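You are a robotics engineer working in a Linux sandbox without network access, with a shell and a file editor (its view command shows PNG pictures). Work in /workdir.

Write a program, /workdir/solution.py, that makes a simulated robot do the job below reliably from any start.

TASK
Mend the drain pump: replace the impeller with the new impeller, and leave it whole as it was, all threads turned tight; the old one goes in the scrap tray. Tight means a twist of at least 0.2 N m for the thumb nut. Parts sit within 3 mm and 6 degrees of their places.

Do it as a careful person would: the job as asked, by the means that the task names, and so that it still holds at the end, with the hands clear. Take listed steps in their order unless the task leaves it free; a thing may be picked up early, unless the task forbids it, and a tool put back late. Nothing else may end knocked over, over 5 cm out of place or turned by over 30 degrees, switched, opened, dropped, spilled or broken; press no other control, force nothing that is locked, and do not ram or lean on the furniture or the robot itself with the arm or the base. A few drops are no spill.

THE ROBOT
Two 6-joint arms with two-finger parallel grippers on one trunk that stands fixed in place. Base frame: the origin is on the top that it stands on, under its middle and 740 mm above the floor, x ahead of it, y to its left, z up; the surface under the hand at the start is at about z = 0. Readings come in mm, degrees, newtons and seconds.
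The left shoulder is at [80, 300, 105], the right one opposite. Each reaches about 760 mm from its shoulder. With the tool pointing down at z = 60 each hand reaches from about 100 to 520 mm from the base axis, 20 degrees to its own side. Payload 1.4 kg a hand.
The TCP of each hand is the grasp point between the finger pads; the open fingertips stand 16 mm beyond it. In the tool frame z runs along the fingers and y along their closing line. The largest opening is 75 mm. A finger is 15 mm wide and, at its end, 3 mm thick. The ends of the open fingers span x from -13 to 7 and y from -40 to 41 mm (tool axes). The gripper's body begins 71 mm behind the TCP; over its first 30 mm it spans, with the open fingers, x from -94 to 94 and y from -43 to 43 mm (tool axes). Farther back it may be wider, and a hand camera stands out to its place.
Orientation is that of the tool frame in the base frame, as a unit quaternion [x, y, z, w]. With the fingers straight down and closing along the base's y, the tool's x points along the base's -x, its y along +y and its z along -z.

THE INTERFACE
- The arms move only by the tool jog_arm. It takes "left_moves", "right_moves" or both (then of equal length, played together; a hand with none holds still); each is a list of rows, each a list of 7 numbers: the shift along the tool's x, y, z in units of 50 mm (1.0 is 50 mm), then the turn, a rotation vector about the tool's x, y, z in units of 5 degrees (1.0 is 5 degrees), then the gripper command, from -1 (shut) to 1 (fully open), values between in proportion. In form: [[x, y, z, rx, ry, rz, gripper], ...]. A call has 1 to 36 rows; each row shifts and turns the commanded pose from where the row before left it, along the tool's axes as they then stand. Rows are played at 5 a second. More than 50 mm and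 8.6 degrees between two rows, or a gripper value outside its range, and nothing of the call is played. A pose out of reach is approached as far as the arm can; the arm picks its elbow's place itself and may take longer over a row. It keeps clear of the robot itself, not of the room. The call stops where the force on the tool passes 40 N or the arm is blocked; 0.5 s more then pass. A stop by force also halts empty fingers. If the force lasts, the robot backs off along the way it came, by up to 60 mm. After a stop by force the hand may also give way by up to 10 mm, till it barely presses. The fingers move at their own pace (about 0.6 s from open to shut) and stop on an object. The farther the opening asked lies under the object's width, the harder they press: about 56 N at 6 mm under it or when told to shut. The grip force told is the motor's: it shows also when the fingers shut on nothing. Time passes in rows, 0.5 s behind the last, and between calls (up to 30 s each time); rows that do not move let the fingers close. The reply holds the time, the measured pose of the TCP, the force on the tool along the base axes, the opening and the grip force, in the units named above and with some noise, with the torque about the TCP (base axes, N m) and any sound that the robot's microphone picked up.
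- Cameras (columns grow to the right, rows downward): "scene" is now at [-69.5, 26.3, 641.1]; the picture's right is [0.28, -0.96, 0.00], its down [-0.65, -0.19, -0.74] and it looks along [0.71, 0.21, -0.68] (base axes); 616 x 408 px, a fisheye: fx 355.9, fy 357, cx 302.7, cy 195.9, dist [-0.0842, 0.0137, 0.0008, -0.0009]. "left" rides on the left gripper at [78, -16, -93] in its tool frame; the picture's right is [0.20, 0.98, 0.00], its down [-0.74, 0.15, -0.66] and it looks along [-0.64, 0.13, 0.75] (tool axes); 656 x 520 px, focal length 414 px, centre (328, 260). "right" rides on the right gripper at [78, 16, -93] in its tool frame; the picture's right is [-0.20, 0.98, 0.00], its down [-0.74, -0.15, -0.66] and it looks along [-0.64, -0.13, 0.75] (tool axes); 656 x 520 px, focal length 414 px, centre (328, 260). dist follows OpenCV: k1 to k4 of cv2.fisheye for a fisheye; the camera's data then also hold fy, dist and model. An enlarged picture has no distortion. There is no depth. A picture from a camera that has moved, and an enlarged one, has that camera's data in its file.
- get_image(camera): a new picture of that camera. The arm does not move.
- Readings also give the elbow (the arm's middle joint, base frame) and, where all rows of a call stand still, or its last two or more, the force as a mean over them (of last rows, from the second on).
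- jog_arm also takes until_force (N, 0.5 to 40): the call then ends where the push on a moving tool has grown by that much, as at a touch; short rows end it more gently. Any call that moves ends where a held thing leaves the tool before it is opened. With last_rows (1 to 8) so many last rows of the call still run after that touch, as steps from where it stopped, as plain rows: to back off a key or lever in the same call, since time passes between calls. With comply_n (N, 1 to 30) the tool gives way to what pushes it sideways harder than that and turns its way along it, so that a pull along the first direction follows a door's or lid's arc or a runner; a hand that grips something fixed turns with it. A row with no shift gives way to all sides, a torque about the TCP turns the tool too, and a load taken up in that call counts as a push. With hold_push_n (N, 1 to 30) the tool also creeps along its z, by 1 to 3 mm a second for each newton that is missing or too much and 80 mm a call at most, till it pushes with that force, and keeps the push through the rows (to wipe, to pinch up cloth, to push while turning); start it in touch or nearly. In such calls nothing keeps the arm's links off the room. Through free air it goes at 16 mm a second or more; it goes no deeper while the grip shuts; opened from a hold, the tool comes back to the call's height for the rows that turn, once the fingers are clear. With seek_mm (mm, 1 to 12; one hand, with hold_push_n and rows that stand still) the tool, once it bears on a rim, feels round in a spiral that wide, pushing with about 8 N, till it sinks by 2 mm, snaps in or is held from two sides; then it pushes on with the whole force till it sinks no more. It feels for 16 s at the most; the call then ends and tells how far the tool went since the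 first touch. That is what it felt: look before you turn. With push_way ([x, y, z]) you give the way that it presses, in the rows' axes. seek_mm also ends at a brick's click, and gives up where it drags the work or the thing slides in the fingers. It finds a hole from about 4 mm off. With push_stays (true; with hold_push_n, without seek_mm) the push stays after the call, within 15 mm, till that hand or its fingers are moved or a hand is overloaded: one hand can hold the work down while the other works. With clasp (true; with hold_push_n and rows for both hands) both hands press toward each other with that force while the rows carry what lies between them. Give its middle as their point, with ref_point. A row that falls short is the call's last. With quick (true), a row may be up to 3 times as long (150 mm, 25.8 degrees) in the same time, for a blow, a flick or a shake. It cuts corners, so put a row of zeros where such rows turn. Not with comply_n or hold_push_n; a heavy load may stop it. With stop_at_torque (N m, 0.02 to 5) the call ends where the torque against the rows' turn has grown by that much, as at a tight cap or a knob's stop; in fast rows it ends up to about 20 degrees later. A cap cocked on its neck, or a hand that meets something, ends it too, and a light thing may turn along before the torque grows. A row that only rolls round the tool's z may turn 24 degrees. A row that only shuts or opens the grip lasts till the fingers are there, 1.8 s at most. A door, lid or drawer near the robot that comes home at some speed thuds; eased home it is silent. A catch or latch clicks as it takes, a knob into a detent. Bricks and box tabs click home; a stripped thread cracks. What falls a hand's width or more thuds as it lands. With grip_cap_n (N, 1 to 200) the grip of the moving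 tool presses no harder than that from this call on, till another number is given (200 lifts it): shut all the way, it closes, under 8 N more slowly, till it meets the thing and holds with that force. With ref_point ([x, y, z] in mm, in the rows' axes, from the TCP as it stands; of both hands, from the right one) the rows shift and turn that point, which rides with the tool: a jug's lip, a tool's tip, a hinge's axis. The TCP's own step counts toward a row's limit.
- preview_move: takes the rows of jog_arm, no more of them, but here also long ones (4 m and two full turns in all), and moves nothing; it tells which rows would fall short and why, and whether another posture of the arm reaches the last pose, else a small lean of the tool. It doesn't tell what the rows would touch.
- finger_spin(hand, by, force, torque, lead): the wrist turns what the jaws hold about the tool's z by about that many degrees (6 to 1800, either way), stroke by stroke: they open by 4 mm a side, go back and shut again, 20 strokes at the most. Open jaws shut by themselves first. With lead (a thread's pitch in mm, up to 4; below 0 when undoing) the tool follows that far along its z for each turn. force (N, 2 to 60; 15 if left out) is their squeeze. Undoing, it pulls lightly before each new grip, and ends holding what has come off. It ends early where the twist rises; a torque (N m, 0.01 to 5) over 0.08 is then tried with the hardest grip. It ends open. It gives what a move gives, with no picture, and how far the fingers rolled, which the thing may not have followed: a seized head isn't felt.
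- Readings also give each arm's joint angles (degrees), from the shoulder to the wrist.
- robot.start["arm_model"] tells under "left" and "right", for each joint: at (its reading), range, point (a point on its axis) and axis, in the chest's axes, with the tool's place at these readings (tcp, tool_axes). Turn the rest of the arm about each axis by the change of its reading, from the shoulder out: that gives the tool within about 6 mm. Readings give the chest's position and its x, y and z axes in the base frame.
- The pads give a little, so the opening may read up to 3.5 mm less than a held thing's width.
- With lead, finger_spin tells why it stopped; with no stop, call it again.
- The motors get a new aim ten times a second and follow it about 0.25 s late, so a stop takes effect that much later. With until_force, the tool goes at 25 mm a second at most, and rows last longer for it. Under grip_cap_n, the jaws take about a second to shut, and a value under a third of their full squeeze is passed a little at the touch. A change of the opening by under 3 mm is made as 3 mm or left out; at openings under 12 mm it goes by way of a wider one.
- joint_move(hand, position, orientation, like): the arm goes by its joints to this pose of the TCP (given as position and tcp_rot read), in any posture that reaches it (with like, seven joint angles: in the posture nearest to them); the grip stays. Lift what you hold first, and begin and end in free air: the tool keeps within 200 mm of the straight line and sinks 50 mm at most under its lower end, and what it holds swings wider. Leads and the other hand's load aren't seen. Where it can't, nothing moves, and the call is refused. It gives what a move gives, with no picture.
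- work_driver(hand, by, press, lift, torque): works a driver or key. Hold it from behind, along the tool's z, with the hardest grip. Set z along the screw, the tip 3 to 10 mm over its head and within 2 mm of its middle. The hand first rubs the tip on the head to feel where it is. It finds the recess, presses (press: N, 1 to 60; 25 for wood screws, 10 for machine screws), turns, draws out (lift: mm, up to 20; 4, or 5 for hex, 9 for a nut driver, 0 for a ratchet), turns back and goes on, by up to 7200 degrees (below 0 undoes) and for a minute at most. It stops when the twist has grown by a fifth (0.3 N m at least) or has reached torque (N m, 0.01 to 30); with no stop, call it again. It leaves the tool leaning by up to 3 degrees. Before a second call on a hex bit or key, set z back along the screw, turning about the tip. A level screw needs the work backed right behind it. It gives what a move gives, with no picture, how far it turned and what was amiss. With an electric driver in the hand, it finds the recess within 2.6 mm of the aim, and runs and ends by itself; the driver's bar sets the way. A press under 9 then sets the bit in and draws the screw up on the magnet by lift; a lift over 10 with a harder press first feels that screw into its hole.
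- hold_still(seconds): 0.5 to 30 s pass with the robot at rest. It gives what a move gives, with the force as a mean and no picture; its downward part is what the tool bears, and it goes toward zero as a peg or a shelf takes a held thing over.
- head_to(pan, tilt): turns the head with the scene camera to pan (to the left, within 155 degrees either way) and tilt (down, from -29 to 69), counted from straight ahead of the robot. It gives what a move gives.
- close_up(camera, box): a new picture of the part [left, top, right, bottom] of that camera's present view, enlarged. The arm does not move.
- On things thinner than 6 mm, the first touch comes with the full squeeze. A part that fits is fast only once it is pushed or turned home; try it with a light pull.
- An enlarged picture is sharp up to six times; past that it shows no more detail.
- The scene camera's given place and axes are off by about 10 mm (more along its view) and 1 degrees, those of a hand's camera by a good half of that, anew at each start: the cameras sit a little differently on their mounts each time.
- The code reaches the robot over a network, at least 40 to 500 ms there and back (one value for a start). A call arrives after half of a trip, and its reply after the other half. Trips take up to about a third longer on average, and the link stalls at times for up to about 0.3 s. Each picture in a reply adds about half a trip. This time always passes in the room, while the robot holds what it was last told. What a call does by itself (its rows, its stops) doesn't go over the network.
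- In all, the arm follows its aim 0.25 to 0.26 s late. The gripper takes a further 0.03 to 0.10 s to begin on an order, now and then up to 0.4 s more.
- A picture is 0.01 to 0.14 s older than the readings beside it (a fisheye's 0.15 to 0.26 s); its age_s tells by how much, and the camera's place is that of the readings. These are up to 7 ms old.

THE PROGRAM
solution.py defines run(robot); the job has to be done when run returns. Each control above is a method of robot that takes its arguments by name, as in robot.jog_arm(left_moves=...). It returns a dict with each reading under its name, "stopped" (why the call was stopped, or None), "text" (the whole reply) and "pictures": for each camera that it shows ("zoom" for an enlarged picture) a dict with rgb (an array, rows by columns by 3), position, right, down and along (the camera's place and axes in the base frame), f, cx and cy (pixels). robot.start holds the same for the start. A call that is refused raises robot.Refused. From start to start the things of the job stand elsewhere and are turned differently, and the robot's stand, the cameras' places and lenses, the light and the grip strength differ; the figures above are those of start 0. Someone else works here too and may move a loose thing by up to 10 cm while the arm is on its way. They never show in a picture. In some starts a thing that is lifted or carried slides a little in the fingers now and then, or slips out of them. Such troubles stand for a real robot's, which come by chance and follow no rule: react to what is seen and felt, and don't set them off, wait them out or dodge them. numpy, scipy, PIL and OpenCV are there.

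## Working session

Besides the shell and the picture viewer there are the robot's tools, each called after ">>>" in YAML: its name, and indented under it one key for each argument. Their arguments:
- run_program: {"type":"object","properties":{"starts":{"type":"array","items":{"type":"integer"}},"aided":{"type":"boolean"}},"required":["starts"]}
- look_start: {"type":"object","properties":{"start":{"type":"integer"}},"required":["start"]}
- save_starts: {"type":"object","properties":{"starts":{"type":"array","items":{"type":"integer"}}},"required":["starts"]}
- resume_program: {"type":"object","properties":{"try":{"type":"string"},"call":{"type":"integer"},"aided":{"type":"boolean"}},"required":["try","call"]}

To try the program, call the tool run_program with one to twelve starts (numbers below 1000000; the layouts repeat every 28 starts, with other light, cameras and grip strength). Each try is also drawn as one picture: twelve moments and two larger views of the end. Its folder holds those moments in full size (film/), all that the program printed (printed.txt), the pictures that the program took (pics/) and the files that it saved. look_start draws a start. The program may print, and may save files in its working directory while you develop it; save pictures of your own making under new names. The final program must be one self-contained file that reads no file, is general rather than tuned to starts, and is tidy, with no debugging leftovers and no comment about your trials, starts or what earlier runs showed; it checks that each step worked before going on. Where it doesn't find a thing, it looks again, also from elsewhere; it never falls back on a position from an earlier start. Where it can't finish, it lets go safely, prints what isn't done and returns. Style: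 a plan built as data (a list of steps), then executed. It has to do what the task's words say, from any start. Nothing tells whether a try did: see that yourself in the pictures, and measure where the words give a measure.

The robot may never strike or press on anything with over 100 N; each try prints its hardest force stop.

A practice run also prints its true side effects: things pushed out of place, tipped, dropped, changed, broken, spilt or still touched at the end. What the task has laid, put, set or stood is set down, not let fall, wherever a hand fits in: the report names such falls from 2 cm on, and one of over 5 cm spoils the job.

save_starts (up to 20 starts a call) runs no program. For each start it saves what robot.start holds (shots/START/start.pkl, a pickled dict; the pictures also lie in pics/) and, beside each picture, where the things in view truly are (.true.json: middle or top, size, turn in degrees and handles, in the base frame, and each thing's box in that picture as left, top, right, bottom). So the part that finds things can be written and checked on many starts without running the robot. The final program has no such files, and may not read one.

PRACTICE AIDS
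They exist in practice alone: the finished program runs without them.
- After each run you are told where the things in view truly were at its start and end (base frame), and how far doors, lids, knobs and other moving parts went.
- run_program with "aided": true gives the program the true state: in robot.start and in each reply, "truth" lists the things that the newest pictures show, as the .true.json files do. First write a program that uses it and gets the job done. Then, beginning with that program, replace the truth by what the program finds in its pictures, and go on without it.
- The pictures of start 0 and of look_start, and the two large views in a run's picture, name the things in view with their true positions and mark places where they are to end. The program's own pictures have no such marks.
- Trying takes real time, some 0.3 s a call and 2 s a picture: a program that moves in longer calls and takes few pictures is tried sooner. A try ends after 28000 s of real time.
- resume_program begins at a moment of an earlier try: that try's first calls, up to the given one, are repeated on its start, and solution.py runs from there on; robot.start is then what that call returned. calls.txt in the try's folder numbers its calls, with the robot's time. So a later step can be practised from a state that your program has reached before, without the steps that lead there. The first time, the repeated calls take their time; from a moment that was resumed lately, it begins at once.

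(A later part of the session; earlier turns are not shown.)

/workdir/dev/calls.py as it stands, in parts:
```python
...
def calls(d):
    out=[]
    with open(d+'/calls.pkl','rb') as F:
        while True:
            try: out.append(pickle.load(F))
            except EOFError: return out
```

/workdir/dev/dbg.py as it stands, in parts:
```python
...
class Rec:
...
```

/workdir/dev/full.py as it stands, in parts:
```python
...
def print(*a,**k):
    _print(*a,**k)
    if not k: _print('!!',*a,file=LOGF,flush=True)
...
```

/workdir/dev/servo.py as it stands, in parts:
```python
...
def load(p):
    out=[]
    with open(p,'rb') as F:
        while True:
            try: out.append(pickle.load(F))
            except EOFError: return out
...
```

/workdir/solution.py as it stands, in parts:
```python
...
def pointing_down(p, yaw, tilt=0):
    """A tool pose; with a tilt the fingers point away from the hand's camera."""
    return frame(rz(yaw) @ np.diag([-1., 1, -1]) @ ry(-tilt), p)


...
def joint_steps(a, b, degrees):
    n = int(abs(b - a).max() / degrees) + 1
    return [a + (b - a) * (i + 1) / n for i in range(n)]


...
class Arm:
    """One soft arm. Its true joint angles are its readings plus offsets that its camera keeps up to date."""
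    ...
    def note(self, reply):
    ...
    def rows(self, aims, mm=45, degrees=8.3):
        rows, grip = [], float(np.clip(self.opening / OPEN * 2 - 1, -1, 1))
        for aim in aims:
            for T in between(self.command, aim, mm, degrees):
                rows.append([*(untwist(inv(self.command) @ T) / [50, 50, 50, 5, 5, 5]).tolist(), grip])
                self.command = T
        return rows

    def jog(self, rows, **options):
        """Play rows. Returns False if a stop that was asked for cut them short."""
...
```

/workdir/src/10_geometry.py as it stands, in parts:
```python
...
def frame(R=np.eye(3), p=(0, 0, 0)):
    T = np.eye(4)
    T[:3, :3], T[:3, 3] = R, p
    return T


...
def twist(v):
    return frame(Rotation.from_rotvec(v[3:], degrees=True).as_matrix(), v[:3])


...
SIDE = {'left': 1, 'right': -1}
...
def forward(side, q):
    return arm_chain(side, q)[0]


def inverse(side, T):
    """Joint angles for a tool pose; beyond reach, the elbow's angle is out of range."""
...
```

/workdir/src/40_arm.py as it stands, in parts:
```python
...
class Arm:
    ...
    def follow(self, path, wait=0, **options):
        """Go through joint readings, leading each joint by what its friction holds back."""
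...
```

```bash
cd /workdir && cat dev/servo.py dev/mates.py dev/tight.py dev/t_plan.py dev/ed.py; ls runs/027_start0 | head -30; ls runs
```

```text
import sys; sys.path.insert(0,'/workdir/dev'); from lib import *
from calls import calls
def load(p):
    out=[]
    with open(p,'rb') as F:
        while True:
            try: out.append(pickle.load(F))
            except EOFError: return out
if __name__=='__main__':
  for d in sys.argv[1:]:
    D=[f for f in load(d+'/follow.pkl') if f['who'] in('swing','line')]
    for side in SIDE:
        E=[f for f in D if f['side']==side]; print(d,side,len(E))
        if len(E)<10: continue
        err=np.array([f['cmd']-f['q'] for f in E]); step=np.array([f['path'][-1]-(f['path'][-2] if len(f['path'])>1 else f['q0']) for f in E]); tot=np.array([f['q']-f['q0'] for f in E])
        for j in range(6):
            s=f' j{j}'
            for lo,hi in ((-99,-2),(-2,-.6),(-.6,-.15),(-.15,.15),(.15,.6),(.6,2),(2,99)):
                m=(step[:,j]>lo)&(step[:,j]<=hi); s+=f' | {np.median(err[m,j]):5.2f} {1.48*np.median(abs(err[m,j]-np.median(err[m,j]))):4.2f} n{m.sum():2d}' if m.sum()>1 else ' |               '
            print(s)
import sys,re
for d in sys.argv[1:]:
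    print('##',d); on=False; line=''
    for l in open(d+'/log.txt'):
        if '> slip_on' in l: on=True; line=l.split()[2][:6]+': '
        elif on and '> line_up' in l: line+=' L'
        elif on and 'miss' in l:
            v=[float(x) for x in re.findall(r'-?\d+\.\d*',l)]; line+=f' ({v[0]:.1f},{v[1]:.1f},{v[2]:.0f}|{max(abs(v[3]),abs(v[4])):.0f})' if abs(v[5])<5 else f' ({v[0]:.1f},{v[1]:.1f},{v[2]:.0f})'
        elif on and ('> let_go' in l or '!!' in l): print(line,l[:60].strip() if '!!' in l else ''); on=False
import sys,re,pickle; sys.path.insert(0,'/workdir/dev'); from calls import calls
import numpy as np
for d in sys.argv[1:]:
    L=open(d+'/log.txt').read(); st={int(a):int(b) for a,b in re.findall(r'==== STEP (\d+) .* at call (\d+)',L)}; C=calls(d)
    for s in (16,17):
        if s+1 not in st: continue
        line=''; was=None
        for n,name,k,e in C:
            if st[s]<n<=st[s+1] and name=='jog_arm':
                h='left' if 'left_moves' in k else 'right'
                if len(k[h+'_moves'])==1 and k.get('quick'):
                    g=e[h+'_grip_force']>10
                    if g!=was: line+=f"\n   {'G%.0f'%e[h+'_grip_force'] if g else 'o  '} "; was=g
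                    line+=f" {e[h+'_moment'][2]*100:3.0f}"
                elif len(k[h+'_moves'])>3: was=None
        print(d,s,line)
import sys; sys.path.insert(0,'/workdir/dev'); from t_spots import *
class R0:
    def __init__(s,n): s.start=pickle.load(open(f'/workdir/shots/{n}/start.pkl','rb'))
EXTRA={2:{'new impeller':standing((290,50),0)},9:{'leaflet':standing((-75,-150),93)},16:{'scrap tray':standing((185,-436),-75)}}
def make(n):
    b=Bench(R0(n)); tr=truth(pickle.load(open(f'/workdir/dev/survey/{n}.pkl','rb'))['views'][0]); tr.update(EXTRA.get(n,{}))
    for k,T in tr.items(): b.things[k].put(T)
    return b
def sim(b,out):
    T=b.things
    def go(arm,q):
        o=b.other(arm); r=b.resting(o)
        if abs(o.q-r).max()>3: out.append('.'*(len(b.route(o,r))-1)); o.q=r
        out.append('.'*(len(b.route(arm,q))-1)); arm.q=q
    def top(arm,place,tool): return arm.joints(shift(z=b.lift(place))@place@tool)
    def pick(t,goal,spins):
        arm,tool=b.choose_grasp(t,goal,spins); arm.opening=arm.width=t.grasp.opening; room=b.room_at(arm,t,t.pose)(tool)
        out.append(f' {t.name[:3]}:{arm.side[0].upper()}{np.degrees(np.arcsin(tool[2,0]))*-1:.0f}/{room:.0f}'); go(arm,top(arm,t.pose,tool)); t.put(inv(tool),arm); arm.opening=arm.width=t.grasp.width
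    def park(t,near):
        arm=t.on; P=b.choose_spot(t,near); out.append(f'>({P[0,3]:.0f},{P[1,3]:.0f})/{b.room_at(arm,t,P)(inv(t.at)):.0f}'); go(arm,top(arm,P,inv(t.at))); t.put(P)
    def carry(t,goal,spins,on):
        for _ in range(3):
            pick(t,goal,spins); room,P=b.choose_spin(t,goal,spins)
            if room>TOO_NEAR: out.append(f'>{room:.0f}'); go(t.on,top(t.on,P,inv(t.at))); t.put(inv(on.at)@P,on); return
            park(t,goal[:3,3])
        out.append('FAILED')
    for arm in b.arms: go(arm,b.resting(arm))
    for arm in b.arms:
        q=b.choose_lookout(arm,b.pump.at[:3,3])
        if q is None: out.append('NOLOOK')
        else: go(arm,q)
    W=b.pump.at; nuts=T['first thumb nut'],T['second thumb nut']
    for t in nuts:
        arm,tilt,a,c=b.choose_strokes(t); out.append(f' [{arm.side[0]}{tilt}:{c-a:.0f}]'); t.put(shift(z=5.2)@t.seat,b.pump); pick(t,W,()); park(t,W[:3,3])
    for t in T['lint chamber'],T['volute']: pick(t,W,()); park(t,W[:3,3])
    carry(T['old impeller'],T['scrap tray'].at@shift(z=4),ALL_ROUND,T['scrap tray'])
    for t in T['new impeller'],T['volute'],T['lint chamber'],*nuts: carry(t,W@t.seat,range(0,360,t.period),b.pump)
    for arm in b.arms: go(arm,b.resting(arm))
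if __name__=='__main__':
  for n in eval(sys.argv[1]):
    out=[]; t0=time.time()
    try: sim(make(n),out)
    except Trouble as e: out.append(' TROUBLE '+str(e))
    print(n,''.join(out),f'{time.time()-t0:.0f}s',flush=True)
def sub(p,a,b):
    p='/workdir/src/'+p if '/' not in p else p
    s=open(p).read(); assert s.count(a)==1,(p,a,s.count(a)); open(p,'w').write(s.replace(a,b))
def cut(p,a,b,new):
    p='/workdir/src/'+p if '/' not in p else p
    s=open(p).read(); assert s.count(a)==1,(p,a,s.count(a)); i=s.index(a); j=s.index(b,i+1); open(p,'w').write(s[:i]+new+s[j:])
calls.pkl
calls.txt
film
film.png
fit0003_1.jpg
fit0004_1.jpg
fit0005_1.jpg
fit0006_1.jpg
fit0009_1.jpg
fit0011_1.jpg
fit0012_1.jpg
fit0015_1.jpg
fit0018_1.jpg
fit0020_1.jpg
fit0020_2.jpg
fit0022_1.jpg
fit0022_2.jpg
fit0024_1.jpg
fit0024_2.jpg
fit0028_1.jpg
fit0028_2.jpg
fit0032_1.jpg
fit0032_2.jpg
fit0036_1.jpg
fit0036_2.jpg
fit0040_1.jpg
fit0040_2.jpg
fit0045_1.jpg
fit0045_2.jpg
fit0049_1.jpg
002_start0
004_start0
005_start0
006_start0
007_start1
007_start3
007_start8
008_start0
009_start0
010_start0
011_start0
012_start0
013_start0
014_start0
015_start0
016_start0
017_start0
018_start0
019_start0
020_start0
021_start0
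022_start0
023_start0
023_start1
023_start2
023_start3
023_start4
023_start5
023_start6
023_start7
023_start8
024_start10
024_start11
024_start12
024_start13
024_start14
024_start15
024_start16
024_start17
024_start9
025_start0
026_start0
027_start0
027_start1
027_start3
```

```bash
cd /workdir && cat dev/lib.py dev/calls.py; python dev/mates.py runs/027_start*; cat > dev/cmds.py <<'E'
import sys; sys.path.insert(0,'/workdir/dev'); from lib import *
from calls import calls
def series(d):
    """per side: list of dict(n, cmd, q, path(cmd joints per row), F, grip)"""
    C=calls(d); out={s:[] for s in SIDE}; cmd={}
    F=[]
    import servo
    fol={f['n']:f for f in servo.load(d+'/follow.pkl')}
    for n,name,k,e in C:
        for s in SIDE:
            if name=='jog_arm' and s+'_moves' in k:
                path=[]
                if s in cmd:
                    for r in k[s+'_moves']:
                        cmd[s]=cmd[s]@twist(np.array(r[:6])*[50,50,50,5,5,5]); path.append(inverse(s,cmd[s]))
                if n in fol and fol[n]['side']==s: cmd[s]=forward(s,fol[n]['cmd'])
                if s not in cmd: continue
            elif name=='joint_move' and k['hand']==s: cmd[s]=frame(Rotation.from_quat(k['orientation']).as_matrix(),k['position']); path=[]
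            else: continue
            T=frame(Rotation.from_quat(e[s+'_tcp_rot']).as_matrix(),e[s+'_position'])
            out[s].append(dict(n=n,t=e['t'],cmd=inverse(s,cmd[s]),q=inverse(s,T),path=path,F=np.array(e[s+'_force']),grip=e[s+'_grip_force'],w=e[s+'_width'],who=fol[n]['who'] if n in fol else name[:3],T=T,C=cmd[s]))
    return out
if __name__=='__main__':
    S=series(sys.argv[1]); a,b=int(sys.argv[2]),int(sys.argv[3])
    for s in S:
        for p,x in zip(S[s],S[s][1:]):
            if a<=x['n']<=b:
                f=lambda v:' '.join(f'{u:5.2f}' for u in v)
                print(f"{x['n']}{s[0]} {x['who'][:5]:5s} r{len(x['path'])} dc",f(x['cmd']-p['cmd']),'| dq',f(x['q']-p['q']),'| c-q',f(x['cmd']-x['q']),'|',(x['T']-p['T'])[:3,3].round(1))
E
grep -nE "^====" runs/027_start0/log.txt
```

```text
import glob,sys
_src=''.join(open(f).read() for f in sorted(glob.glob('/workdir/src/*.py')))
exec(compile(_src,'src','exec'))
import pickle,time,os,json
from PIL import Image
np.set_printoptions(precision=2,suppress=True,linewidth=200)
def overlay(pic,edges_at,T,scale=1):
    im=cv2.resize((255*(pic.rgb/255.)**.8).astype('uint8'),None,fx=scale,fy=scale,interpolation=cv2.INTER_CUBIC)
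    e=edges_at(T)
    if len(e.points):
        g,w=pic.match(e,2); ok=(norm(g-e.pixels,1)<1)&(w>0)
        for p,o in zip(e.pixels,ok): cv2.circle(im,tuple(int(x) for x in ((p+.5)*scale-.5)*16),12,(0,255,0) if o else (255,0,255),-1,cv2.LINE_AA,4)
    return im
def view(path):
    d=pickle.load(open(path,'rb')); p=Picture(d['data']); p.camera=d['camera']; p.hidden=d['hidden']; p.d=d; return p
def loadpic(png):
    d=json.load(open(png[:-4]+'.json')); d['rgb']=np.array(Image.open(png).convert('RGB')); return d
def sheet(ims,out,cols=3):
    h=max(i.shape[0] for i in ims); w=max(i.shape[1] for i in ims); M=np.zeros((h*((len(ims)+cols-1)//cols),w*cols,3),'uint8')
    for k,i in enumerate(ims): M[k//cols*h:k//cols*h+i.shape[0],k%cols*w:k%cols*w+i.shape[1]]=i
    Image.fromarray(M).save(out)
import pickle
def calls(d):
    out=[]
    with open(d+'/calls.pkl','rb') as F:
        while True:
            try: out.append(pickle.load(F))
            except EOFError: return out
## runs/027_start0
new:  (2.6,0.8,87|1) L (-2.5,1.6,30|0) (-2.0,1.0,24|0) (-0.7,-1.1,20|0) (0.3,-0.8,18|0) (0.8,-0.1,18|0) (-1.9,-0.9,18|0) (-1.2,-1.0,18|0) (-0.3,-0.4,2|0) 
volute:  (0.5,-0.4,82|1) L (-0.3,-2.1,75|0) (-1.9,-0.0,76|0) (-1.0,-0.2,76|0) (0.4,-0.1,77|0) (1.3,1.0,73|1) L (-2.7,-2.7,77|1) (-0.1,0.7,78|0) (-0.3,0.5,-0|0) 
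lint:  (-5.2,-2.3,53|0) L (1.0,-0.5,47|0) (0.5,0.1,47|0) (-1.2,-0.6,1|0) 
first:  (-5.1,-1.0,27) L (-2.6,1.6,25) (-1.0,0.1,20) (-0.5,0.1,18) (-0.3,-0.6,6) 
second:  (-0.7,1.0,23) L (-0.4,-0.4,18) (0.2,-1.0,10) L (-1.9,-2.9,14) (0.7,1.9,19) (0.8,1.5,19) (-0.3,0.1,15) (-0.1,0.1,10) L (-2.3,-3.3,15) (0.9,-1.5,20) (0.7,-1.2,19) (-0.1,-1.3,10) L (-1.9,0.3,15) (-0.9,1.1,18) (1.2,2.2,17) (0.8,1.9,17) (0.3,1.6,16) (0.4,1.6,10) L (-1.5,0.2,15) (2.1,1.3,20) (0.6,-0.1,17) (0.3,-0.6,17) (1.5,0.5,16) (2.7,0.9,3) 
## runs/027_start1
new:  (-2.3,3.3,88|1) L (-1.6,-0.3,28|0) (-1.1,-0.7,21|0) (0.7,0.4,19|1) (-0.1,-0.0,16|0) (0.1,0.4,2|1) 
volute:  (-2.5,-3.7,83|0) L (-0.7,-0.8,80|0) (-1.0,-1.5,76|0) (-1.9,-1.0,76|0) (-1.0,-1.9,74|1) (0.7,-0.1,76|0) (0.9,-0.1,53|3) (0.1,0.1,-0|0) 
lint:  (-4.7,-2.7,51|1) L (1.0,-1.7,45|0) (-1.8,-0.5,46|0) (-1.7,-0.9,46|0) (-1.2,-1.1,47|0) (0.6,0.6,49|0) (-0.6,-0.4,1|0) 
first:  (-5.1,-2.6,25) L (-0.3,1.7,25) (-1.2,-1.5,17) (-2.9,-2.9,15) (-2.2,-1.9,16) (0.5,0.4,18) (0.9,0.8,14) L (-2.7,-2.1,16) (-0.8,-0.1,16) (-0.8,-0.2,17) (-0.3,-0.4,17) (0.0,-0.5,7) 
second:  (2.2,-2.0,23) L (0.7,-0.3,17) (0.7,-0.5,17) (0.8,-0.4,17) (0.8,0.1,17) (0.4,-0.1,17) (1.0,0.2,6) 
## runs/027_start3
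new:  (1.7,0.7,88|0) L (-0.4,-2.6,26|0) (2.2,-0.3,19|1) (0.9,-0.2,18|0) (0.9,-0.1,15|0) (1.1,-1.6,15|0) (0.2,-1.1,17|0) (0.2,-0.6,17|0) (0.4,-0.3,1|0) 
volute:  (-2.1,-2.7,84|0) L (0.3,-1.5,83|0) (-0.6,-0.8,78|0) (-1.4,0.2,77|0) (0.1,0.9,76|0) (-1.2,-1.4,76|0) (-0.4,-0.8,77|0) (-0.9,-0.1,0|0) 
lint:  (-3.2,-4.4,51|1) L (-0.2,-2.9,48|0) (-1.9,0.2,46|0) (-0.1,0.1,46|0) (-0.5,-0.8,1|0) 
first:  (-4.3,-1.8,25) L (-1.8,0.8,23) (-0.2,-1.3,17) (0.2,-1.1,17) (0.8,-0.4,17) (-1.1,0.5,17) (-1.2,0.7,18) (-0.5,-1.6,13) L (-3.3,-4.0,16) (-1.8,-2.1,17) (-0.3,-0.8,18) (1.5,0.6,18) (-2.1,-2.6,18) (-0.9,-1.1,13) L (-2.3,-5.4,18) (0.1,-3.1,18) (0.3,-1.3,17) (0.2,-1.5,13) L (-3.8,-0.8,18) (-3.0,-0.5,18) (-2.0,0.8,18) (0.1,1.5,18) (0.1,0.6,6) 
second:  (-1.5,0.3,20) L (0.8,0.2,13) (-0.7,-0.9,17) (-2.1,-1.2,17) (0.6,0.9,17) (-0.1,0.5,18) (1.9,0.9,5) 
1:==== STEP 0 look round pump, scrap tray, leaflet, new impeller at call 0 t0.0 wall 0
23:==== STEP 1 get bearings at call 6 t0.0 wall 39
40:==== STEP 2 find scrap tray at call 15 t51.9 wall 80
44:==== STEP 3 find new impeller at call 15 t51.9 wall 80
48:==== STEP 4 unscrew first thumb nut at call 15 t51.9 wall 80
177:==== STEP 5 set aside first thumb nut at call 80 t187.2 wall 290
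206:==== STEP 6 unscrew second thumb nut at call 97 t208.5 wall 323
350:==== STEP 7 set aside second thumb nut at call 177 t346.0 wall 534
380:==== STEP 8 set aside lint chamber at call 195 t367.2 wall 564
445:==== STEP 9 set aside volute at call 228 t416.2 wall 627
504:==== STEP 10 scrap old impeller, scrap tray at call 257 t460.5 wall 688
571:==== STEP 11 fit new impeller at call 291 t512.5 wall 763
686:==== STEP 12 fit volute at call 337 t580.4 wall 863
807:==== STEP 13 fit lint chamber at call 389 t653.0 wall 983
884:==== STEP 14 run down first thumb nut at call 423 t704.6 wall 1062
1093:==== STEP 15 run down second thumb nut at call 523 t870.6 wall 1300
1531:==== STEP 16 tighten second thumb nut at call 703 t1185.5 wall 1706
1596:==== STEP 17 tighten first thumb nut at call 748 t1237.1 wall 1760
1662:==== STEP 18 clear hands at call 794 t1294.1 wall 1823
```

```bash
cd /workdir && python dev/cmds.py runs/027_start0 535 625
```

```text
535l line  r7 dc  0.03 -2.87 -8.62 11.49 -0.00  0.02 | dq  0.25 -2.61 -8.88 11.40  0.07  0.01 | c-q -0.15 -0.86 -0.71  0.76 -0.08  0.06 | [ 1.9 -1.7 45.8]
537l swing r7 dc 12.41  8.04 -32.82 -3.22 -0.20  0.48 | dq 11.87  7.17 -33.74 -1.20 -0.12  0.70 | c-q  0.39  0.01  0.21 -1.26 -0.16 -0.17 | [  85.2 -121.4  153.1]
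538l swing r6 dc 10.17 12.42 -11.06 13.54 -2.62 -14.08 | dq 10.20 11.67 -9.82 11.55 -2.40 -14.09 | c-q  0.36  0.76 -1.04  0.73 -0.38 -0.16 | [-41.  -41.4 -28.9]
540l swing r6 dc  9.92 11.56 -10.07 10.75 -1.91 -12.87 | dq  9.83 11.55 -10.01 10.67 -1.96 -12.66 | c-q  0.46  0.76 -1.10  0.81 -0.33 -0.36 | [-43.7 -34.1 -23.8]
542l line  r1 dc  0.08 -0.81  2.75 -2.47  0.89  1.50 | dq  0.14 -0.07  1.31 -0.99  0.07  0.54 | c-q  0.40  0.02  0.34 -0.67  0.50  0.59 | [-1.  -0.4 -5.3]
544l lower r1 dc -0.61 -0.59  1.21 -1.06 -0.52  0.06 | dq -0.25 -0.06  1.53 -1.27 -0.11  0.28 | c-q  0.04 -0.51  0.01 -0.45  0.08  0.38 | [ 0.9  0.4 -6.3]
545l lower r1 dc  0.49 -0.18  1.15 -0.98  0.40 -0.47 | dq  0.39 -0.21  0.57 -0.50  0.26  0.00 | c-q  0.15 -0.47  0.60 -0.93  0.22 -0.09 | [-1.4 -0.8 -1.3]
546l lower r1 dc -0.70 -0.16  1.13 -0.97 -0.93 -0.01 | dq -0.34 -0.58  0.79 -0.78 -0.13 -0.12 | c-q -0.21 -0.05  0.93 -1.11 -0.57  0.01 | [ 1.5  0.9 -0.1]
547l lower r1 dc  0.67  0.66  1.10 -0.96  0.47  0.31 | dq  0.28 -0.50  0.84 -0.75  0.00  0.03 | c-q  0.17  1.11  1.19 -1.32 -0.10  0.29 | [-1.6 -0.7 -0.8]
549l line  r1 dc -0.81  0.87 -5.44  5.26 -0.71 -0.33 | dq -0.43  1.45 -2.93  3.21 -0.49 -0.09 | c-q -0.21  0.53 -1.31  0.73 -0.32  0.05 | [0.  2.4 4.4]
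551l jog   r1 dc -0.41  0.05 -0.65  0.01  0.86 -0.09 | dq -0.43  0.26 -1.40  0.23  0.18 -0.08 | c-q -0.18  0.32 -0.56  0.51  0.35  0.04 | [ 4.9 -1.7  4.7]
553l jog   r1 dc  0.60 -0.78  1.37 -1.07 -0.39  0.35 | dq  0.36  0.01 -0.13  0.12  0.07  0.25 | c-q  0.06 -0.47  0.93 -0.68 -0.11  0.14 | [-1.9 -1.1  0.5]
555l jog   r1 dc -0.05 -0.08  0.37 -0.05 -0.54 -0.51 | dq -0.12 -0.08  0.93 -0.39 -0.41 -0.18 | c-q  0.13 -0.47  0.37 -0.34 -0.24 -0.19 | [-1.1  1.1 -3.6]
557l lower r1 dc  0.13 -0.27  1.40 -1.52  0.70  0.40 | dq -0.02  0.01  1.11 -0.92  0.15  0.06 | c-q  0.28 -0.75  0.66 -0.95  0.32  0.15 | [ 0.5  0.2 -4.9]
558l lower r1 dc  0.05 -0.17  1.14 -0.97 -0.55 -0.16 | dq  0.06 -0.59  0.81 -0.84 -0.19 -0.07 | c-q  0.28 -0.33  0.99 -1.08 -0.05  0.07 | [-0.6 -0.6 -0.1]
559l lower r1 dc -0.13  0.05  1.11 -0.96  0.68  0.19 | dq -0.16 -0.67  0.97 -0.86  0.15 -0.06 | c-q  0.31  0.40  1.13 -1.19  0.49  0.32 | [ 1.   1.1 -0.4]
560l lower r1 dc  0.25  0.47  1.09 -0.96 -0.54  0.17 | dq  0.30 -0.74  1.07 -1.00  0.03  0.15 | c-q  0.25  1.61  1.15 -1.14 -0.08  0.34 | [-1.7 -0.8 -0.4]
562l line  r1 dc  0.16  0.78 -5.93  5.79 -0.61 -0.25 | dq  0.31  1.74 -3.45  3.87 -0.10 -0.01 | c-q  0.10  0.65 -1.32  0.78 -0.60  0.10 | [-3.3  1.2  5. ]
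564l jog   r1 dc -0.51  0.22 -0.68  0.08 -0.21 -0.15 | dq -0.41  0.23 -1.42  0.43 -0.28 -0.11 | c-q  0.00  0.64 -0.58  0.43 -0.52  0.07 | [ 3.2 -1.8  5. ]
566l jog   r1 dc  0.02 -0.63  1.34 -1.11  1.13 -0.11 | dq  0.09 -0.05  0.15 -0.15  0.42 -0.01 | c-q -0.07  0.07  0.61 -0.54  0.19 -0.03 | [ 0.6  0.3 -0.4]
568l lower r1 dc -0.38 -0.05  0.72 -0.72 -0.92 -0.11 | dq -0.34  0.13  1.11 -0.63 -0.62  0.03 | c-q -0.12 -0.11  0.22 -0.63 -0.12 -0.18 | [-0.3  0.9 -5.5]
569l lower r1 dc  0.67 -0.60  1.17 -0.98  1.10 -0.08 | dq  0.15 -0.21  1.00 -0.94  0.21 -0.12 | c-q  0.40 -0.50  0.38 -0.67  0.77 -0.14 | [ 0.  -0.4 -3.2]
570l lower r1 dc -0.24 -0.17  1.14 -0.97  0.00  0.33 | dq -0.08 -0.74  1.02 -0.90  0.07  0.12 | c-q  0.24  0.08  0.50 -0.74  0.69  0.07 | [ 0.3  0.7 -0.2]
571l lower r1 dc  0.20  0.65  1.11 -0.96 -0.02 -0.32 | dq  0.37 -0.16  0.31 -0.30 -0.00  0.01 | c-q  0.07  0.89  1.31 -1.41  0.67 -0.26 | [-1.9 -1.2 -0.4]
572l lower r1 dc -0.66 -0.13  1.09 -0.96  0.01 -0.03 | dq -0.33 -0.51  0.78 -0.73  0.06 -0.13 | c-q -0.25  1.27  1.62 -1.64  0.62 -0.17 | [ 1.9  1.3 -0.5]
574l line  r2 dc -0.43  1.28 -6.59  6.00 -0.70 -0.53 | dq -0.43  1.96 -3.80  3.59 -0.23 -0.23 | c-q -0.25  0.58 -1.18  0.77  0.14 -0.47 | [1.7 1.3 5.3]
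576l jog   r1 dc  0.54  0.10 -0.53  0.14  0.30  0.50 | dq  0.28  0.11 -0.77  0.35  0.19  0.00 | c-q  0.02  0.57 -0.94  0.56  0.24  0.02 | [-0.3 -1.6  2.7]
578l jog   r1 dc -0.34  0.16 -0.15 -1.15 -0.85  0.05 | dq -0.17  0.46 -0.53 -0.04 -0.21  0.12 | c-q -0.15  0.27 -0.56 -0.54 -0.40 -0.04 | [ 1.6 -1.9 -0.3]
580l jog   r1 dc  0.17 -0.84  1.21  0.53  0.38  0.01 | dq  0.08 -0.11  0.16  0.01  0.11 -0.03 | c-q -0.06 -0.46  0.49 -0.02 -0.13 -0.00 | [-0.5  0.5 -0.1]
582l jog   r1 dc -0.25 -0.10  0.00  0.57 -0.40 -0.01 | dq -0.19 -0.06  0.21 -0.00 -0.23 -0.01 | c-q -0.12 -0.51  0.27  0.56 -0.29  0.00 | [ 0.   0.9 -0.6]
584l lower r1 dc  0.25 -0.24  1.51 -2.28  0.55  0.11 | dq  0.11 -0.02  1.34 -1.17  0.05 -0.05 | c-q  0.01 -0.72  0.44 -0.55  0.20  0.16 | [-0.2 -0.6 -5.7]
585l lower r1 dc -0.26 -0.18  1.16 -0.98 -0.19  0.14 | dq -0.15 -0.49  0.81 -0.73 -0.04  0.12 | c-q -0.10 -0.41  0.79 -0.80  0.05  0.18 | [ 0.5  0.5 -0.7]
586l lower r1 dc  0.35 -0.16  1.13 -0.97  0.16 -0.32 | dq  0.11 -0.78  1.05 -1.00  0.12 -0.10 | c-q  0.13  0.21  0.87 -0.78  0.09 -0.04 | [-0.3  0.  -0.1]
587l lower r1 dc -0.26  0.66  1.10 -0.96 -0.45  0.27 | dq  0.01 -0.38  0.64 -0.58 -0.08  0.13 | c-q -0.14  1.24  1.34 -1.16 -0.28  0.10 | [-0.4 -0.1 -0.6]
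589l line  r2 dc  0.62  0.99 -5.98  5.53  0.06  0.47 | dq  0.20  1.81 -3.71  3.87  0.01 -0.08 | c-q  0.28  0.43 -0.93  0.50 -0.23  0.65 | [-2.   1.   5.7]
591l jog   r1 dc  0.37 -0.42 -0.44 -0.54 -0.02  0.09 | dq  0.10 -0.14 -0.90 -0.11 -0.14  0.18 | c-q  0.55  0.15 -0.48  0.06 -0.10  0.56 | [ 0.8 -3.4  4.8]
593l jog   r1 dc  0.07  0.28  1.05  0.47  0.11  0.17 | dq  0.13 -0.05  0.59 -0.02 -0.00  0.02 | c-q  0.49  0.49 -0.02  0.56  0.01  0.72 | [-1.7  1.2 -2.3]
595l jog   r1 dc -0.47  0.14 -0.57  0.12 -0.03  0.23 | dq -0.11  0.16 -0.14  0.30  0.11  0.29 | c-q  0.13  0.47 -0.44  0.39 -0.13  0.66 | [ 0.3  0.9 -0.3]
597l jog   r1 dc -0.10  0.16 -0.20 -0.91  0.13 -1.06 | dq -0.16  0.29 -0.06 -0.32 -0.00 -0.41 | c-q  0.19  0.34 -0.59 -0.20  0.01  0.02 | [ 2.1 -0.9 -1.4]
599l lower r1 dc  0.04 -1.18  2.50 -1.64  0.40  0.66 | dq  0.22  0.05  1.32 -1.22  0.11  0.36 | c-q  0.02 -0.89  0.59 -0.62  0.30  0.32 | [-0.7 -1.3 -6. ]
600l lower r1 dc -0.50 -0.18  1.16 -0.98 -0.39 -0.62 | dq -0.31 -0.19  1.49 -1.26 -0.21 -0.19 | c-q -0.17 -0.88  0.25 -0.35  0.12 -0.11 | [ 1.2  0.8 -5.4]
601l lower r1 dc  0.69 -0.16  1.13 -0.97  0.62  0.51 | dq  0.24 -0.13  0.42 -0.50  0.15  0.13 | c-q  0.28 -0.91  0.96 -0.82  0.59  0.27 | [-0.7 -1.  -1.1]
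602l lower r1 dc -0.52 -0.14  1.10 -0.96 -0.40 -0.34 | dq -0.19 -0.19  0.32 -0.29 -0.07 -0.08 | c-q -0.05 -0.86  1.74 -1.50  0.27  0.00 | [ 0.8  0.6 -0.3]
603l lower r1 dc  0.44 -0.12  1.08 -0.95  0.27  0.21 | dq  0.35 -0.80  0.99 -0.97  0.08  0.20 | c-q  0.03 -0.18  1.83 -1.48  0.46  0.01 | [-1.8 -1.   0.3]
605l jog   r1 dc -0.03  0.18 -1.83  1.48 -0.46 -0.01 | dq -0.02 -0.01  0.01 -0.00 -0.00 -0.02 | c-q  0.02  0.01 -0.01  0.00  0.00  0.02 | [0.1 0.1 0. ]
606l jog   r1 dc  0.00  0.00  0.00  0.00  0.00  0.00 | dq  0.03 -0.05  0.02 -0.08  0.05 -0.03 | c-q -0.01  0.06 -0.03  0.08 -0.05  0.05 | [ 0.1 -0.2  0.2]
607l line  r2 dc  0.01  1.28 -6.18  5.45  0.05 -0.05 | dq -0.17  0.70 -5.77  5.02 -0.14 -0.15 | c-q  0.17  0.64 -0.45  0.51  0.14  0.15 | [ 0.1  1.2 21. ]
609l swing r2 dc  0.55  6.02 -8.46  7.70  1.87  2.16 | dq  0.40  6.03 -8.41  7.62  1.61  1.66 | c-q  0.32  0.63 -0.50  0.59  0.39  0.66 | [ 1.4 -0.5  0.9]
611l swing r9 dc 11.38 -42.25 44.96 -6.59  6.40 38.30 | dq 11.04 -41.46 44.30 -5.50  6.10 38.46 | c-q  0.66 -0.17  0.17 -0.50  0.70  0.50 | [-127.9  117.7   -6.8]
614l swing r26 dc -129.82  2.21  3.01 -4.74 -6.70 -40.70 | dq -128.82  1.68  3.21 -4.86 -5.64 -40.18 | c-q -0.34  0.37 -0.03 -0.38 -0.37 -0.03 | [ 38.3 345.  -18.6]
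619l swing r21 dc 105.30 30.69 -46.44  1.96 -0.34  3.23 | dq 104.77 30.32 -46.04  1.27 -0.89  3.12 | c-q  0.19  0.74 -0.43  0.31  0.18  0.09 | [ 163.7 -428.3   78.9]
620l swing r2 dc  4.97  3.25 -0.75  3.79  0.62 -1.12 | dq  4.96  3.14 -1.02  3.73  0.46 -0.49 | c-q  0.19  0.85 -0.16  0.37  0.34 -0.55 | [-26.9 -15.1 -17.1]
622l swing r2 dc  8.62  6.08 -1.06  5.95  0.85 -0.37 | dq  8.74  5.81 -0.47  5.99  0.65 -0.51 | c-q  0.07  1.12 -0.76  0.33  0.55 -0.40 | [-51.1 -17.9 -33.2]
624l line  r4 dc -0.75 -2.03  7.77 -6.82 -1.32  0.26 | dq -0.37 -0.15  6.07 -5.73 -0.39  0.06 | c-q -0.31 -0.76  0.94 -0.76 -0.38 -0.21 | [  3.4  -3.4 -25. ]
615r swing r34 dc 85.16 16.95 -10.51 -0.67 -26.74 -77.90 | dq 85.56 16.09 -10.12  0.03 -25.34 -76.65 | c-q -0.42  0.89 -1.00 -0.06 -0.79 -0.51 | [140.  310.6 -13.6]
618r swing r36 dc -85.16 -17.75 11.31  0.01 26.74 77.90 | dq -85.71 -16.23 10.07 -0.39 25.13 76.51 | c-q  0.14 -0.63  0.24  0.34  0.82  0.89 | [-139.2 -312.    14.2]
```

```bash
cd /workdir && cat > dev/e20.py <<'E'

def run(robot):
    r=Rec(robot); A=Arm(r,'left'); out=[]
    def go(qs,tag):
        A.jog(A.rows([forward('left',q) for q in qs])); out.append((tag,qs[-1].copy(),A.q.copy(),r.last['t']))
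    def hold(s,tag):
        A.note(r.hold_still(seconds=s)); out.append((tag,out[-1][1],A.q.copy(),r.last['t']))
    q0=inverse('left',pointing_down((330,260,170),-20,10))
    go(joint_steps(A.q,q0,4),'long')
    for s in (.5,1,2,4,8): hold(s,'hold')
    for sgn in (1,-1):
        go(joint_steps(q0,q0+sgn*3,1),'out'); hold(.5,'hold'); hold(2,'hold')
        go(joint_steps(q0+sgn*3,q0,.5),'back slow'); hold(.5,'hold'); hold(2,'hold')
        go([q0+sgn*3],'out1'); go([q0],'back1'); hold(.5,'hold'); hold(2,'hold')
    c=q0.copy()
    for d in [.2]*10+[-.2]*14+[.1]*4:
        c=c+d; go([c],f'step {d}')
    for sgn in (1,-1):
      for amps in ([1.2,-1,.8,-.6,.4,-.2,0],[1.2,1.2,-1,-1,.8,.8,-.6,-.6,.4,.4,-.2,-.2,0]):
        go(joint_steps(q0,q0+sgn*3,1),'out'); go(joint_steps(q0+sgn*3,q0,.5),'back slow')
        go([q0+a*sgn*-1 for a in amps],f'dither{len(amps)}')
    c=q0.copy(); rng=np.random.default_rng(0)
    for i in range(30):
        c=q0+rng.normal(0,.6,6); go([c],'rand')
    pickle.dump((q0,out),open('servo.pkl','wb'))
E
cat src/*.py dev/dbg.py dev/e20.py > solution.py
```

```text
(no output)
```

>>> run_program:
  starts: [0,3]
  aided: true

```text
start 0: the program ran to its end; ended at 140 s after 96 calls; force stops 0; side effects: none; picture: runs/028_start0/film.png
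truly, at the start (base frame, mm): pump volute middle [250.0, 44.0, 80.0], turned -90.0 degrees; lint chamber middle [250.0, 57.0, 112.0], turned -90.0 degrees; new impeller middle [130.0, -131.0, 12.0], turned -48.0 degrees; thumb nut middle [250.0, 96.0, 132.0], turned -90.0 degrees; thumb nut middle [250.0, 4.0, 132.0], turned -90.0 degrees; scrap top [269.0, -249.0, 4.0], turned -51.0 degrees; scrap tray middle [269.0, -249.0, 11.0], turned -51.0 degrees; pump leaflet middle [521.0, 12.0, 133.0], turned -94.0 degrees
truly, at the end (base frame, mm): pump volute middle [250.0, 44.0, 80.0], turned -90.0 degrees; lint chamber middle [250.0, 57.0, 112.0], turned -90.0 degrees; new impeller middle [130.0, -131.0, 12.0], turned -48.0 degrees; thumb nut middle [250.0, 96.0, 132.0], turned -90.0 degrees; thumb nut middle [250.0, 4.0, 132.0], turned -90.0 degrees; scrap top [269.0, -249.0, 4.0], turned -51.0 degrees; scrap tray middle [269.0, -249.0, 11.0], turned -51.0 degrees; pump leaflet middle [521.0, 12.0, 133.0], turned -94.0 degrees

start 3: the program ran to its end; ended at 120 s after 96 calls; force stops 0; side effects: none; picture: runs/028_start3/film.png
truly, at the start (base frame, mm): seal ring middle [250.0, 50.0, 62.0], turned -90.0 degrees; pump volute middle [250.0, 44.0, 80.0], turned -90.0 degrees; lint chamber middle [250.0, 57.0, 112.0], turned -90.0 degrees; new impeller middle [46.0, -100.0, 12.0], turned 122.0 degrees; thumb nut middle [250.0, 96.0, 132.0], turned -90.0 degrees; thumb nut middle [250.0, 4.0, 132.0], turned -90.0 degrees; scrap top [152.0, -140.0, 4.0], turned 171.0 degrees; pump leaflet middle [503.0, 146.0, 133.0], turned -94.0 degrees; scrap tray middle [152.0, -140.0, 11.0], turned 171.0 degrees
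truly, at the end (base frame, mm): seal ring middle [250.0, 50.0, 62.0], turned -90.0 degrees; pump volute middle [250.0, 44.0, 80.0], turned -90.0 degrees; lint chamber middle [250.0, 57.0, 112.0], turned -90.0 degrees; new impeller middle [46.0, -100.0, 12.0], turned 122.0 degrees; thumb nut middle [250.0, 96.0, 132.0], turned -90.0 degrees; thumb nut middle [250.0, 4.0, 132.0], turned -90.0 degrees; scrap top [152.0, -140.0, 4.0], turned 171.0 degrees; pump leaflet middle [503.0, 146.0, 133.0], turned -94.0 degrees; scrap tray middle [152.0, -140.0, 11.0], turned 171.0 degrees
```

```bash
cd /workdir && cat > /tmp/a.py <<'E'
import pickle,sys,numpy as np
for d in sys.argv[1:]:
    q0,out=pickle.load(open(d+'/servo.pkl','rb')); print(d,q0.round(0)); f=lambda v:' '.join(f'{u:5.2f}' for u in v)
    for tag,c,q,t in out[:66]: print(f'{tag:9s} t{t:5.1f} c',f'{(c-q0)[0]:5.2f}','| c-q',f(c-q))
E
python /tmp/a.py runs/028_start0;  python /tmp/a.py runs/028_start3 | sed -n '1,28p;56,70p'
```

```text
runs/028_start0 [  9.   1.  92.  77.  88. -11.]
long      t  1.9 c  0.00 | c-q -0.06 -0.77  0.59 -0.60 -0.55 -0.72
hold      t  1.9 c  0.00 | c-q -0.08 -0.87  0.68 -0.69 -0.56 -0.74
hold      t  1.9 c  0.00 | c-q -0.08 -0.87  0.68 -0.69 -0.56 -0.74
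hold      t  1.9 c  0.00 | c-q -0.11 -0.85  0.63 -0.66 -0.56 -0.76
hold      t  1.9 c  0.00 | c-q -0.16 -0.81  0.56 -0.64 -0.56 -0.71
hold      t  1.9 c  0.00 | c-q -0.10 -0.80  0.51 -0.60 -0.43 -0.65
out       t 22.7 c  3.00 | c-q -0.10  0.68  0.20  0.79  0.21  0.14
hold      t 22.7 c  3.00 | c-q -0.11  0.64  0.23  0.81  0.21  0.13
hold      t 22.7 c  3.00 | c-q -0.11  0.66  0.18  0.84  0.21  0.13
back slow t 28.9 c  0.00 | c-q -0.26 -0.59 -0.33 -0.44 -0.52 -0.10
hold      t 28.9 c  0.00 | c-q -0.19 -0.51 -0.35 -0.36 -0.64 -0.26
hold      t 28.9 c  0.00 | c-q -0.19 -0.54 -0.28 -0.41 -0.64 -0.25
out1      t 34.1 c  3.00 | c-q  0.15  0.47  0.71  0.50  0.45  0.39
back1     t 35.2 c  0.00 | c-q -0.24 -0.62 -0.66 -0.64 -0.54 -0.18
hold      t 35.2 c  0.00 | c-q -0.26 -0.64 -0.57 -0.71 -0.65 -0.20
hold      t 35.2 c  0.00 | c-q -0.17 -0.58 -0.58 -0.65 -0.53 -0.12
out       t 40.8 c -3.00 | c-q -0.22 -0.61 -0.68 -0.83 -0.80 -0.27
hold      t 40.8 c -3.00 | c-q -0.20 -0.63 -0.63 -0.86 -0.80 -0.25
hold      t 40.8 c -3.00 | c-q -0.10 -0.57 -0.67 -0.80 -0.65 -0.17
back slow t 47.0 c  0.00 | c-q  0.39  0.70  0.02  0.77  0.58  0.69
hold      t 47.0 c  0.00 | c-q  0.29  0.65  0.03  0.70  0.44  0.61
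hold      t 47.0 c  0.00 | c-q  0.27  0.70 -0.06  0.75  0.44  0.59
out1      t 52.2 c -3.00 | c-q  0.34 -0.65 -0.45 -0.86 -0.19  0.08
back1     t 53.3 c  0.00 | c-q  0.68  0.39  0.86  0.46  0.49  0.62
hold      t 53.3 c  0.00 | c-q  0.64  0.24  0.91  0.33  0.49  0.70
hold      t 53.3 c  0.00 | c-q  0.63  0.34  0.76  0.38  0.49  0.69
step 0.2  t 58.3 c  0.20 | c-q  0.32  0.39  0.63  0.63  0.25  0.55
step 0.2  t 59.2 c  0.40 | c-q  0.37  0.38  0.35  0.49  0.28  0.61
step 0.2  t 60.2 c  0.60 | c-q  0.53  0.45  0.21  0.69  0.58  0.65
step 0.2  t 61.2 c  0.80 | c-q  0.51  0.41  0.30  0.56  0.51  0.76
step 0.2  t 62.2 c  1.00 | c-q  0.41  0.56  0.17  0.71  0.29  0.36
step 0.2  t 63.1 c  1.20 | c-q  0.56  0.67 -0.22  0.78  0.48  0.50
step 0.2  t 64.1 c  1.40 | c-q  0.33  0.64 -0.07  1.04  0.19  0.63
step 0.2  t 65.1 c  1.60 | c-q  0.57  0.39  0.23  0.79  0.49  0.54
step 0.2  t 66.1 c  1.80 | c-q  0.45  0.33  0.35  0.63  0.32  0.53
step 0.2  t 67.1 c  2.00 | c-q  0.48  0.15  0.55  0.53  0.41  0.80
step -0.2 t 68.0 c  1.80 | c-q  0.36  0.00  0.29  0.33  0.31  0.33
step -0.2 t 69.0 c  1.60 | c-q  0.22 -0.19  0.10  0.11  0.12  0.19
step -0.2 t 69.9 c  1.40 | c-q  0.23 -0.32 -0.15  0.01  0.05  0.20
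step -0.2 t 70.8 c  1.20 | c-q -0.06 -0.53 -0.30 -0.23 -0.28 -0.20
step -0.2 t 71.8 c  1.00 | c-q -0.21 -0.58 -0.37 -0.36 -0.35 -0.24
step -0.2 t 72.8 c  0.80 | c-q -0.24 -0.83 -0.47 -0.61 -0.42 -0.27
step -0.2 t 73.8 c  0.60 | c-q -0.06 -0.70 -0.63 -0.51 -0.37 -0.34
step -0.2 t 74.7 c  0.40 | c-q -0.32 -0.45 -0.87 -0.20 -0.55 -0.25
step -0.2 t 75.7 c  0.20 | c-q -0.17 -0.64 -0.64 -0.50 -0.38 -0.36
step -0.2 t 76.6 c  0.00 | c-q -0.24 -0.47 -0.76 -0.35 -0.67 -0.54
step -0.2 t 77.7 c -0.20 | c-q -0.32 -0.66 -0.61 -0.57 -0.60 -0.29
step -0.2 t 78.6 c -0.40 | c-q -0.12 -0.24 -0.72 -0.44 -0.50 -0.33
step -0.2 t 79.6 c -0.60 | c-q -0.17 -0.44 -0.81 -0.67 -0.32 -0.19
step -0.2 t 80.6 c -0.80 | c-q -0.19 -0.45 -0.67 -0.59 -0.49 -0.45
step 0.1  t 81.5 c -0.70 | c-q -0.11 -0.37 -0.50 -0.43 -0.39 -0.38
step 0.1  t 82.5 c -0.60 | c-q -0.13 -0.27 -0.40 -0.32 -0.41 -0.27
step 0.1  t 83.5 c -0.50 | c-q  0.01 -0.16 -0.34 -0.20 -0.31 -0.13
step 0.1  t 84.5 c -0.40 | c-q  0.07 -0.05 -0.22 -0.12 -0.21 -0.07
out       t 86.1 c  3.00 | c-q  0.41  1.09 -0.27  0.87  0.57  0.50
back slow t 88.2 c  0.00 | c-q -0.37 -0.40 -0.95 -0.45 -0.66 -0.20
dither7   t 90.4 c  0.00 | c-q  0.07 -0.17  0.02 -0.05 -0.01  0.08
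out       t 92.0 c  3.00 | c-q  0.45  0.82  0.07  0.90  0.57  0.55
back slow t 94.2 c  0.00 | c-q -0.19 -0.46 -0.70 -0.53 -0.66 -0.38
dither13  t 97.6 c  0.00 | c-q -0.00  0.05 -0.19  0.28 -0.13  0.01
out       t 99.1 c -3.00 | c-q -0.30 -0.76 -0.65 -0.62 -0.59 -0.38
back slow t101.3 c  0.00 | c-q  0.20  0.87 -0.08  0.83  0.42  0.40
dither7   t103.4 c  0.00 | c-q  0.05  0.10 -0.38  0.07 -0.12  0.06
out       t105.1 c -3.00 | c-q -0.01 -0.35 -1.12 -0.47 -0.26 -0.02
back slow t107.3 c  0.00 | c-q  0.35  0.86  0.22  0.77  0.43  0.32
dither13  t110.6 c  0.00 | c-q  0.30  0.06 -0.21 -0.07 -0.20  0.33
runs/028_start3 [  9.   1.  92.  77.  88. -11.]
long      t  1.8 c  0.00 | c-q  0.29 -0.64  0.74 -0.65 -0.48 -0.24
hold      t  1.8 c  0.00 | c-q  0.25 -0.56  0.57 -0.67 -0.38 -0.31
hold      t  1.8 c  0.00 | c-q  0.25 -0.54  0.55 -0.67 -0.38 -0.31
hold      t  1.8 c  0.00 | c-q  0.23 -0.52  0.50 -0.65 -0.38 -0.33
hold      t  1.8 c  0.00 | c-q  0.19 -0.49  0.47 -0.64 -0.37 -0.24
hold      t  1.8 c  0.00 | c-q  0.21 -0.54  0.45 -0.69 -0.37 -0.22
out       t 21.4 c  3.00 | c-q  0.40  0.67  0.28  0.85  0.45  0.28
hold      t 21.4 c  3.00 | c-q  0.47  0.70  0.23  0.87  0.57  0.34
hold      t 21.4 c  3.00 | c-q  0.43  0.62  0.28  0.79  0.57  0.41
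back slow t 26.9 c  0.00 | c-q -0.15 -0.75 -0.56 -0.49 -0.65 -0.23
hold      t 26.9 c  0.00 | c-q -0.11 -0.65 -0.53 -0.41 -0.65 -0.30
hold      t 26.9 c  0.00 | c-q -0.10 -0.70 -0.43 -0.45 -0.65 -0.29
out1      t 31.5 c  3.00 | c-q  0.05  0.62  0.41  0.31  0.34  0.26
back1     t 32.5 c  0.00 | c-q -0.17 -0.53 -0.78 -0.38 -0.54 -0.37
hold      t 32.5 c  0.00 | c-q -0.17 -0.53 -0.78 -0.38 -0.54 -0.37
hold      t 32.5 c  0.00 | c-q -0.17 -0.56 -0.71 -0.42 -0.54 -0.36
out       t 37.4 c -3.00 | c-q -0.40 -0.70 -0.41 -0.53 -0.96 -0.55
hold      t 37.4 c -3.00 | c-q -0.36 -0.62 -0.31 -0.50 -0.93 -0.53
hold      t 37.4 c -3.00 | c-q -0.36 -0.66 -0.23 -0.54 -0.93 -0.53
back slow t 43.0 c  0.00 | c-q  0.33  0.37  0.79  0.33  0.53  0.28
hold      t 43.0 c  0.00 | c-q  0.33  0.40  0.77  0.33  0.53  0.28
hold      t 43.0 c  0.00 | c-q  0.31  0.42  0.70  0.37  0.53  0.25
out1      t 47.5 c -3.00 | c-q  0.00 -0.71 -0.59 -0.39 -0.46  0.02
back1     t 48.5 c  0.00 | c-q  0.52  0.45  0.53  0.51  0.45  0.48
hold      t 48.5 c  0.00 | c-q  0.45  0.44  0.54  0.51  0.45  0.52
hold      t 48.5 c  0.00 | c-q  0.45  0.47  0.46  0.55  0.45  0.52
step 0.2  t 52.8 c  0.20 | c-q  0.37  0.21  0.82  0.27  0.48  0.58
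out       t 74.8 c  3.00 | c-q  0.30  0.64 -0.11  0.69  0.46  0.06
back slow t 76.8 c  0.00 | c-q -0.42 -0.41 -0.84 -0.55 -1.04 -0.69
dither7   t 78.8 c  0.00 | c-q  0.05  0.11 -0.25  0.05 -0.24  0.08
out       t 80.1 c  3.00 | c-q  0.34  0.60  0.08  0.43  0.47  0.21
back slow t 82.1 c  0.00 | c-q -0.39 -0.38 -0.99 -0.31 -1.04 -0.66
dither13  t 85.2 c  0.00 | c-q -0.22  0.27 -0.26  0.24 -0.49  0.04
out       t 86.6 c -3.00 | c-q -0.23 -0.13 -1.07 -0.24 -0.74 -0.17
back slow t 88.5 c  0.00 | c-q  0.33  0.89  0.11  0.61  0.54  0.39
dither7   t 90.5 c  0.00 | c-q -0.12  0.22 -0.63  0.19 -0.14  0.01
out       t 91.9 c -3.00 | c-q -0.13 -0.50 -0.89 -0.29 -0.65 -0.33
back slow t 93.8 c  0.00 | c-q  0.32  0.76 -0.02  0.76  0.30  0.29
dither13  t 97.0 c  0.00 | c-q -0.19  0.34 -0.80  0.37 -0.51 -0.14
```

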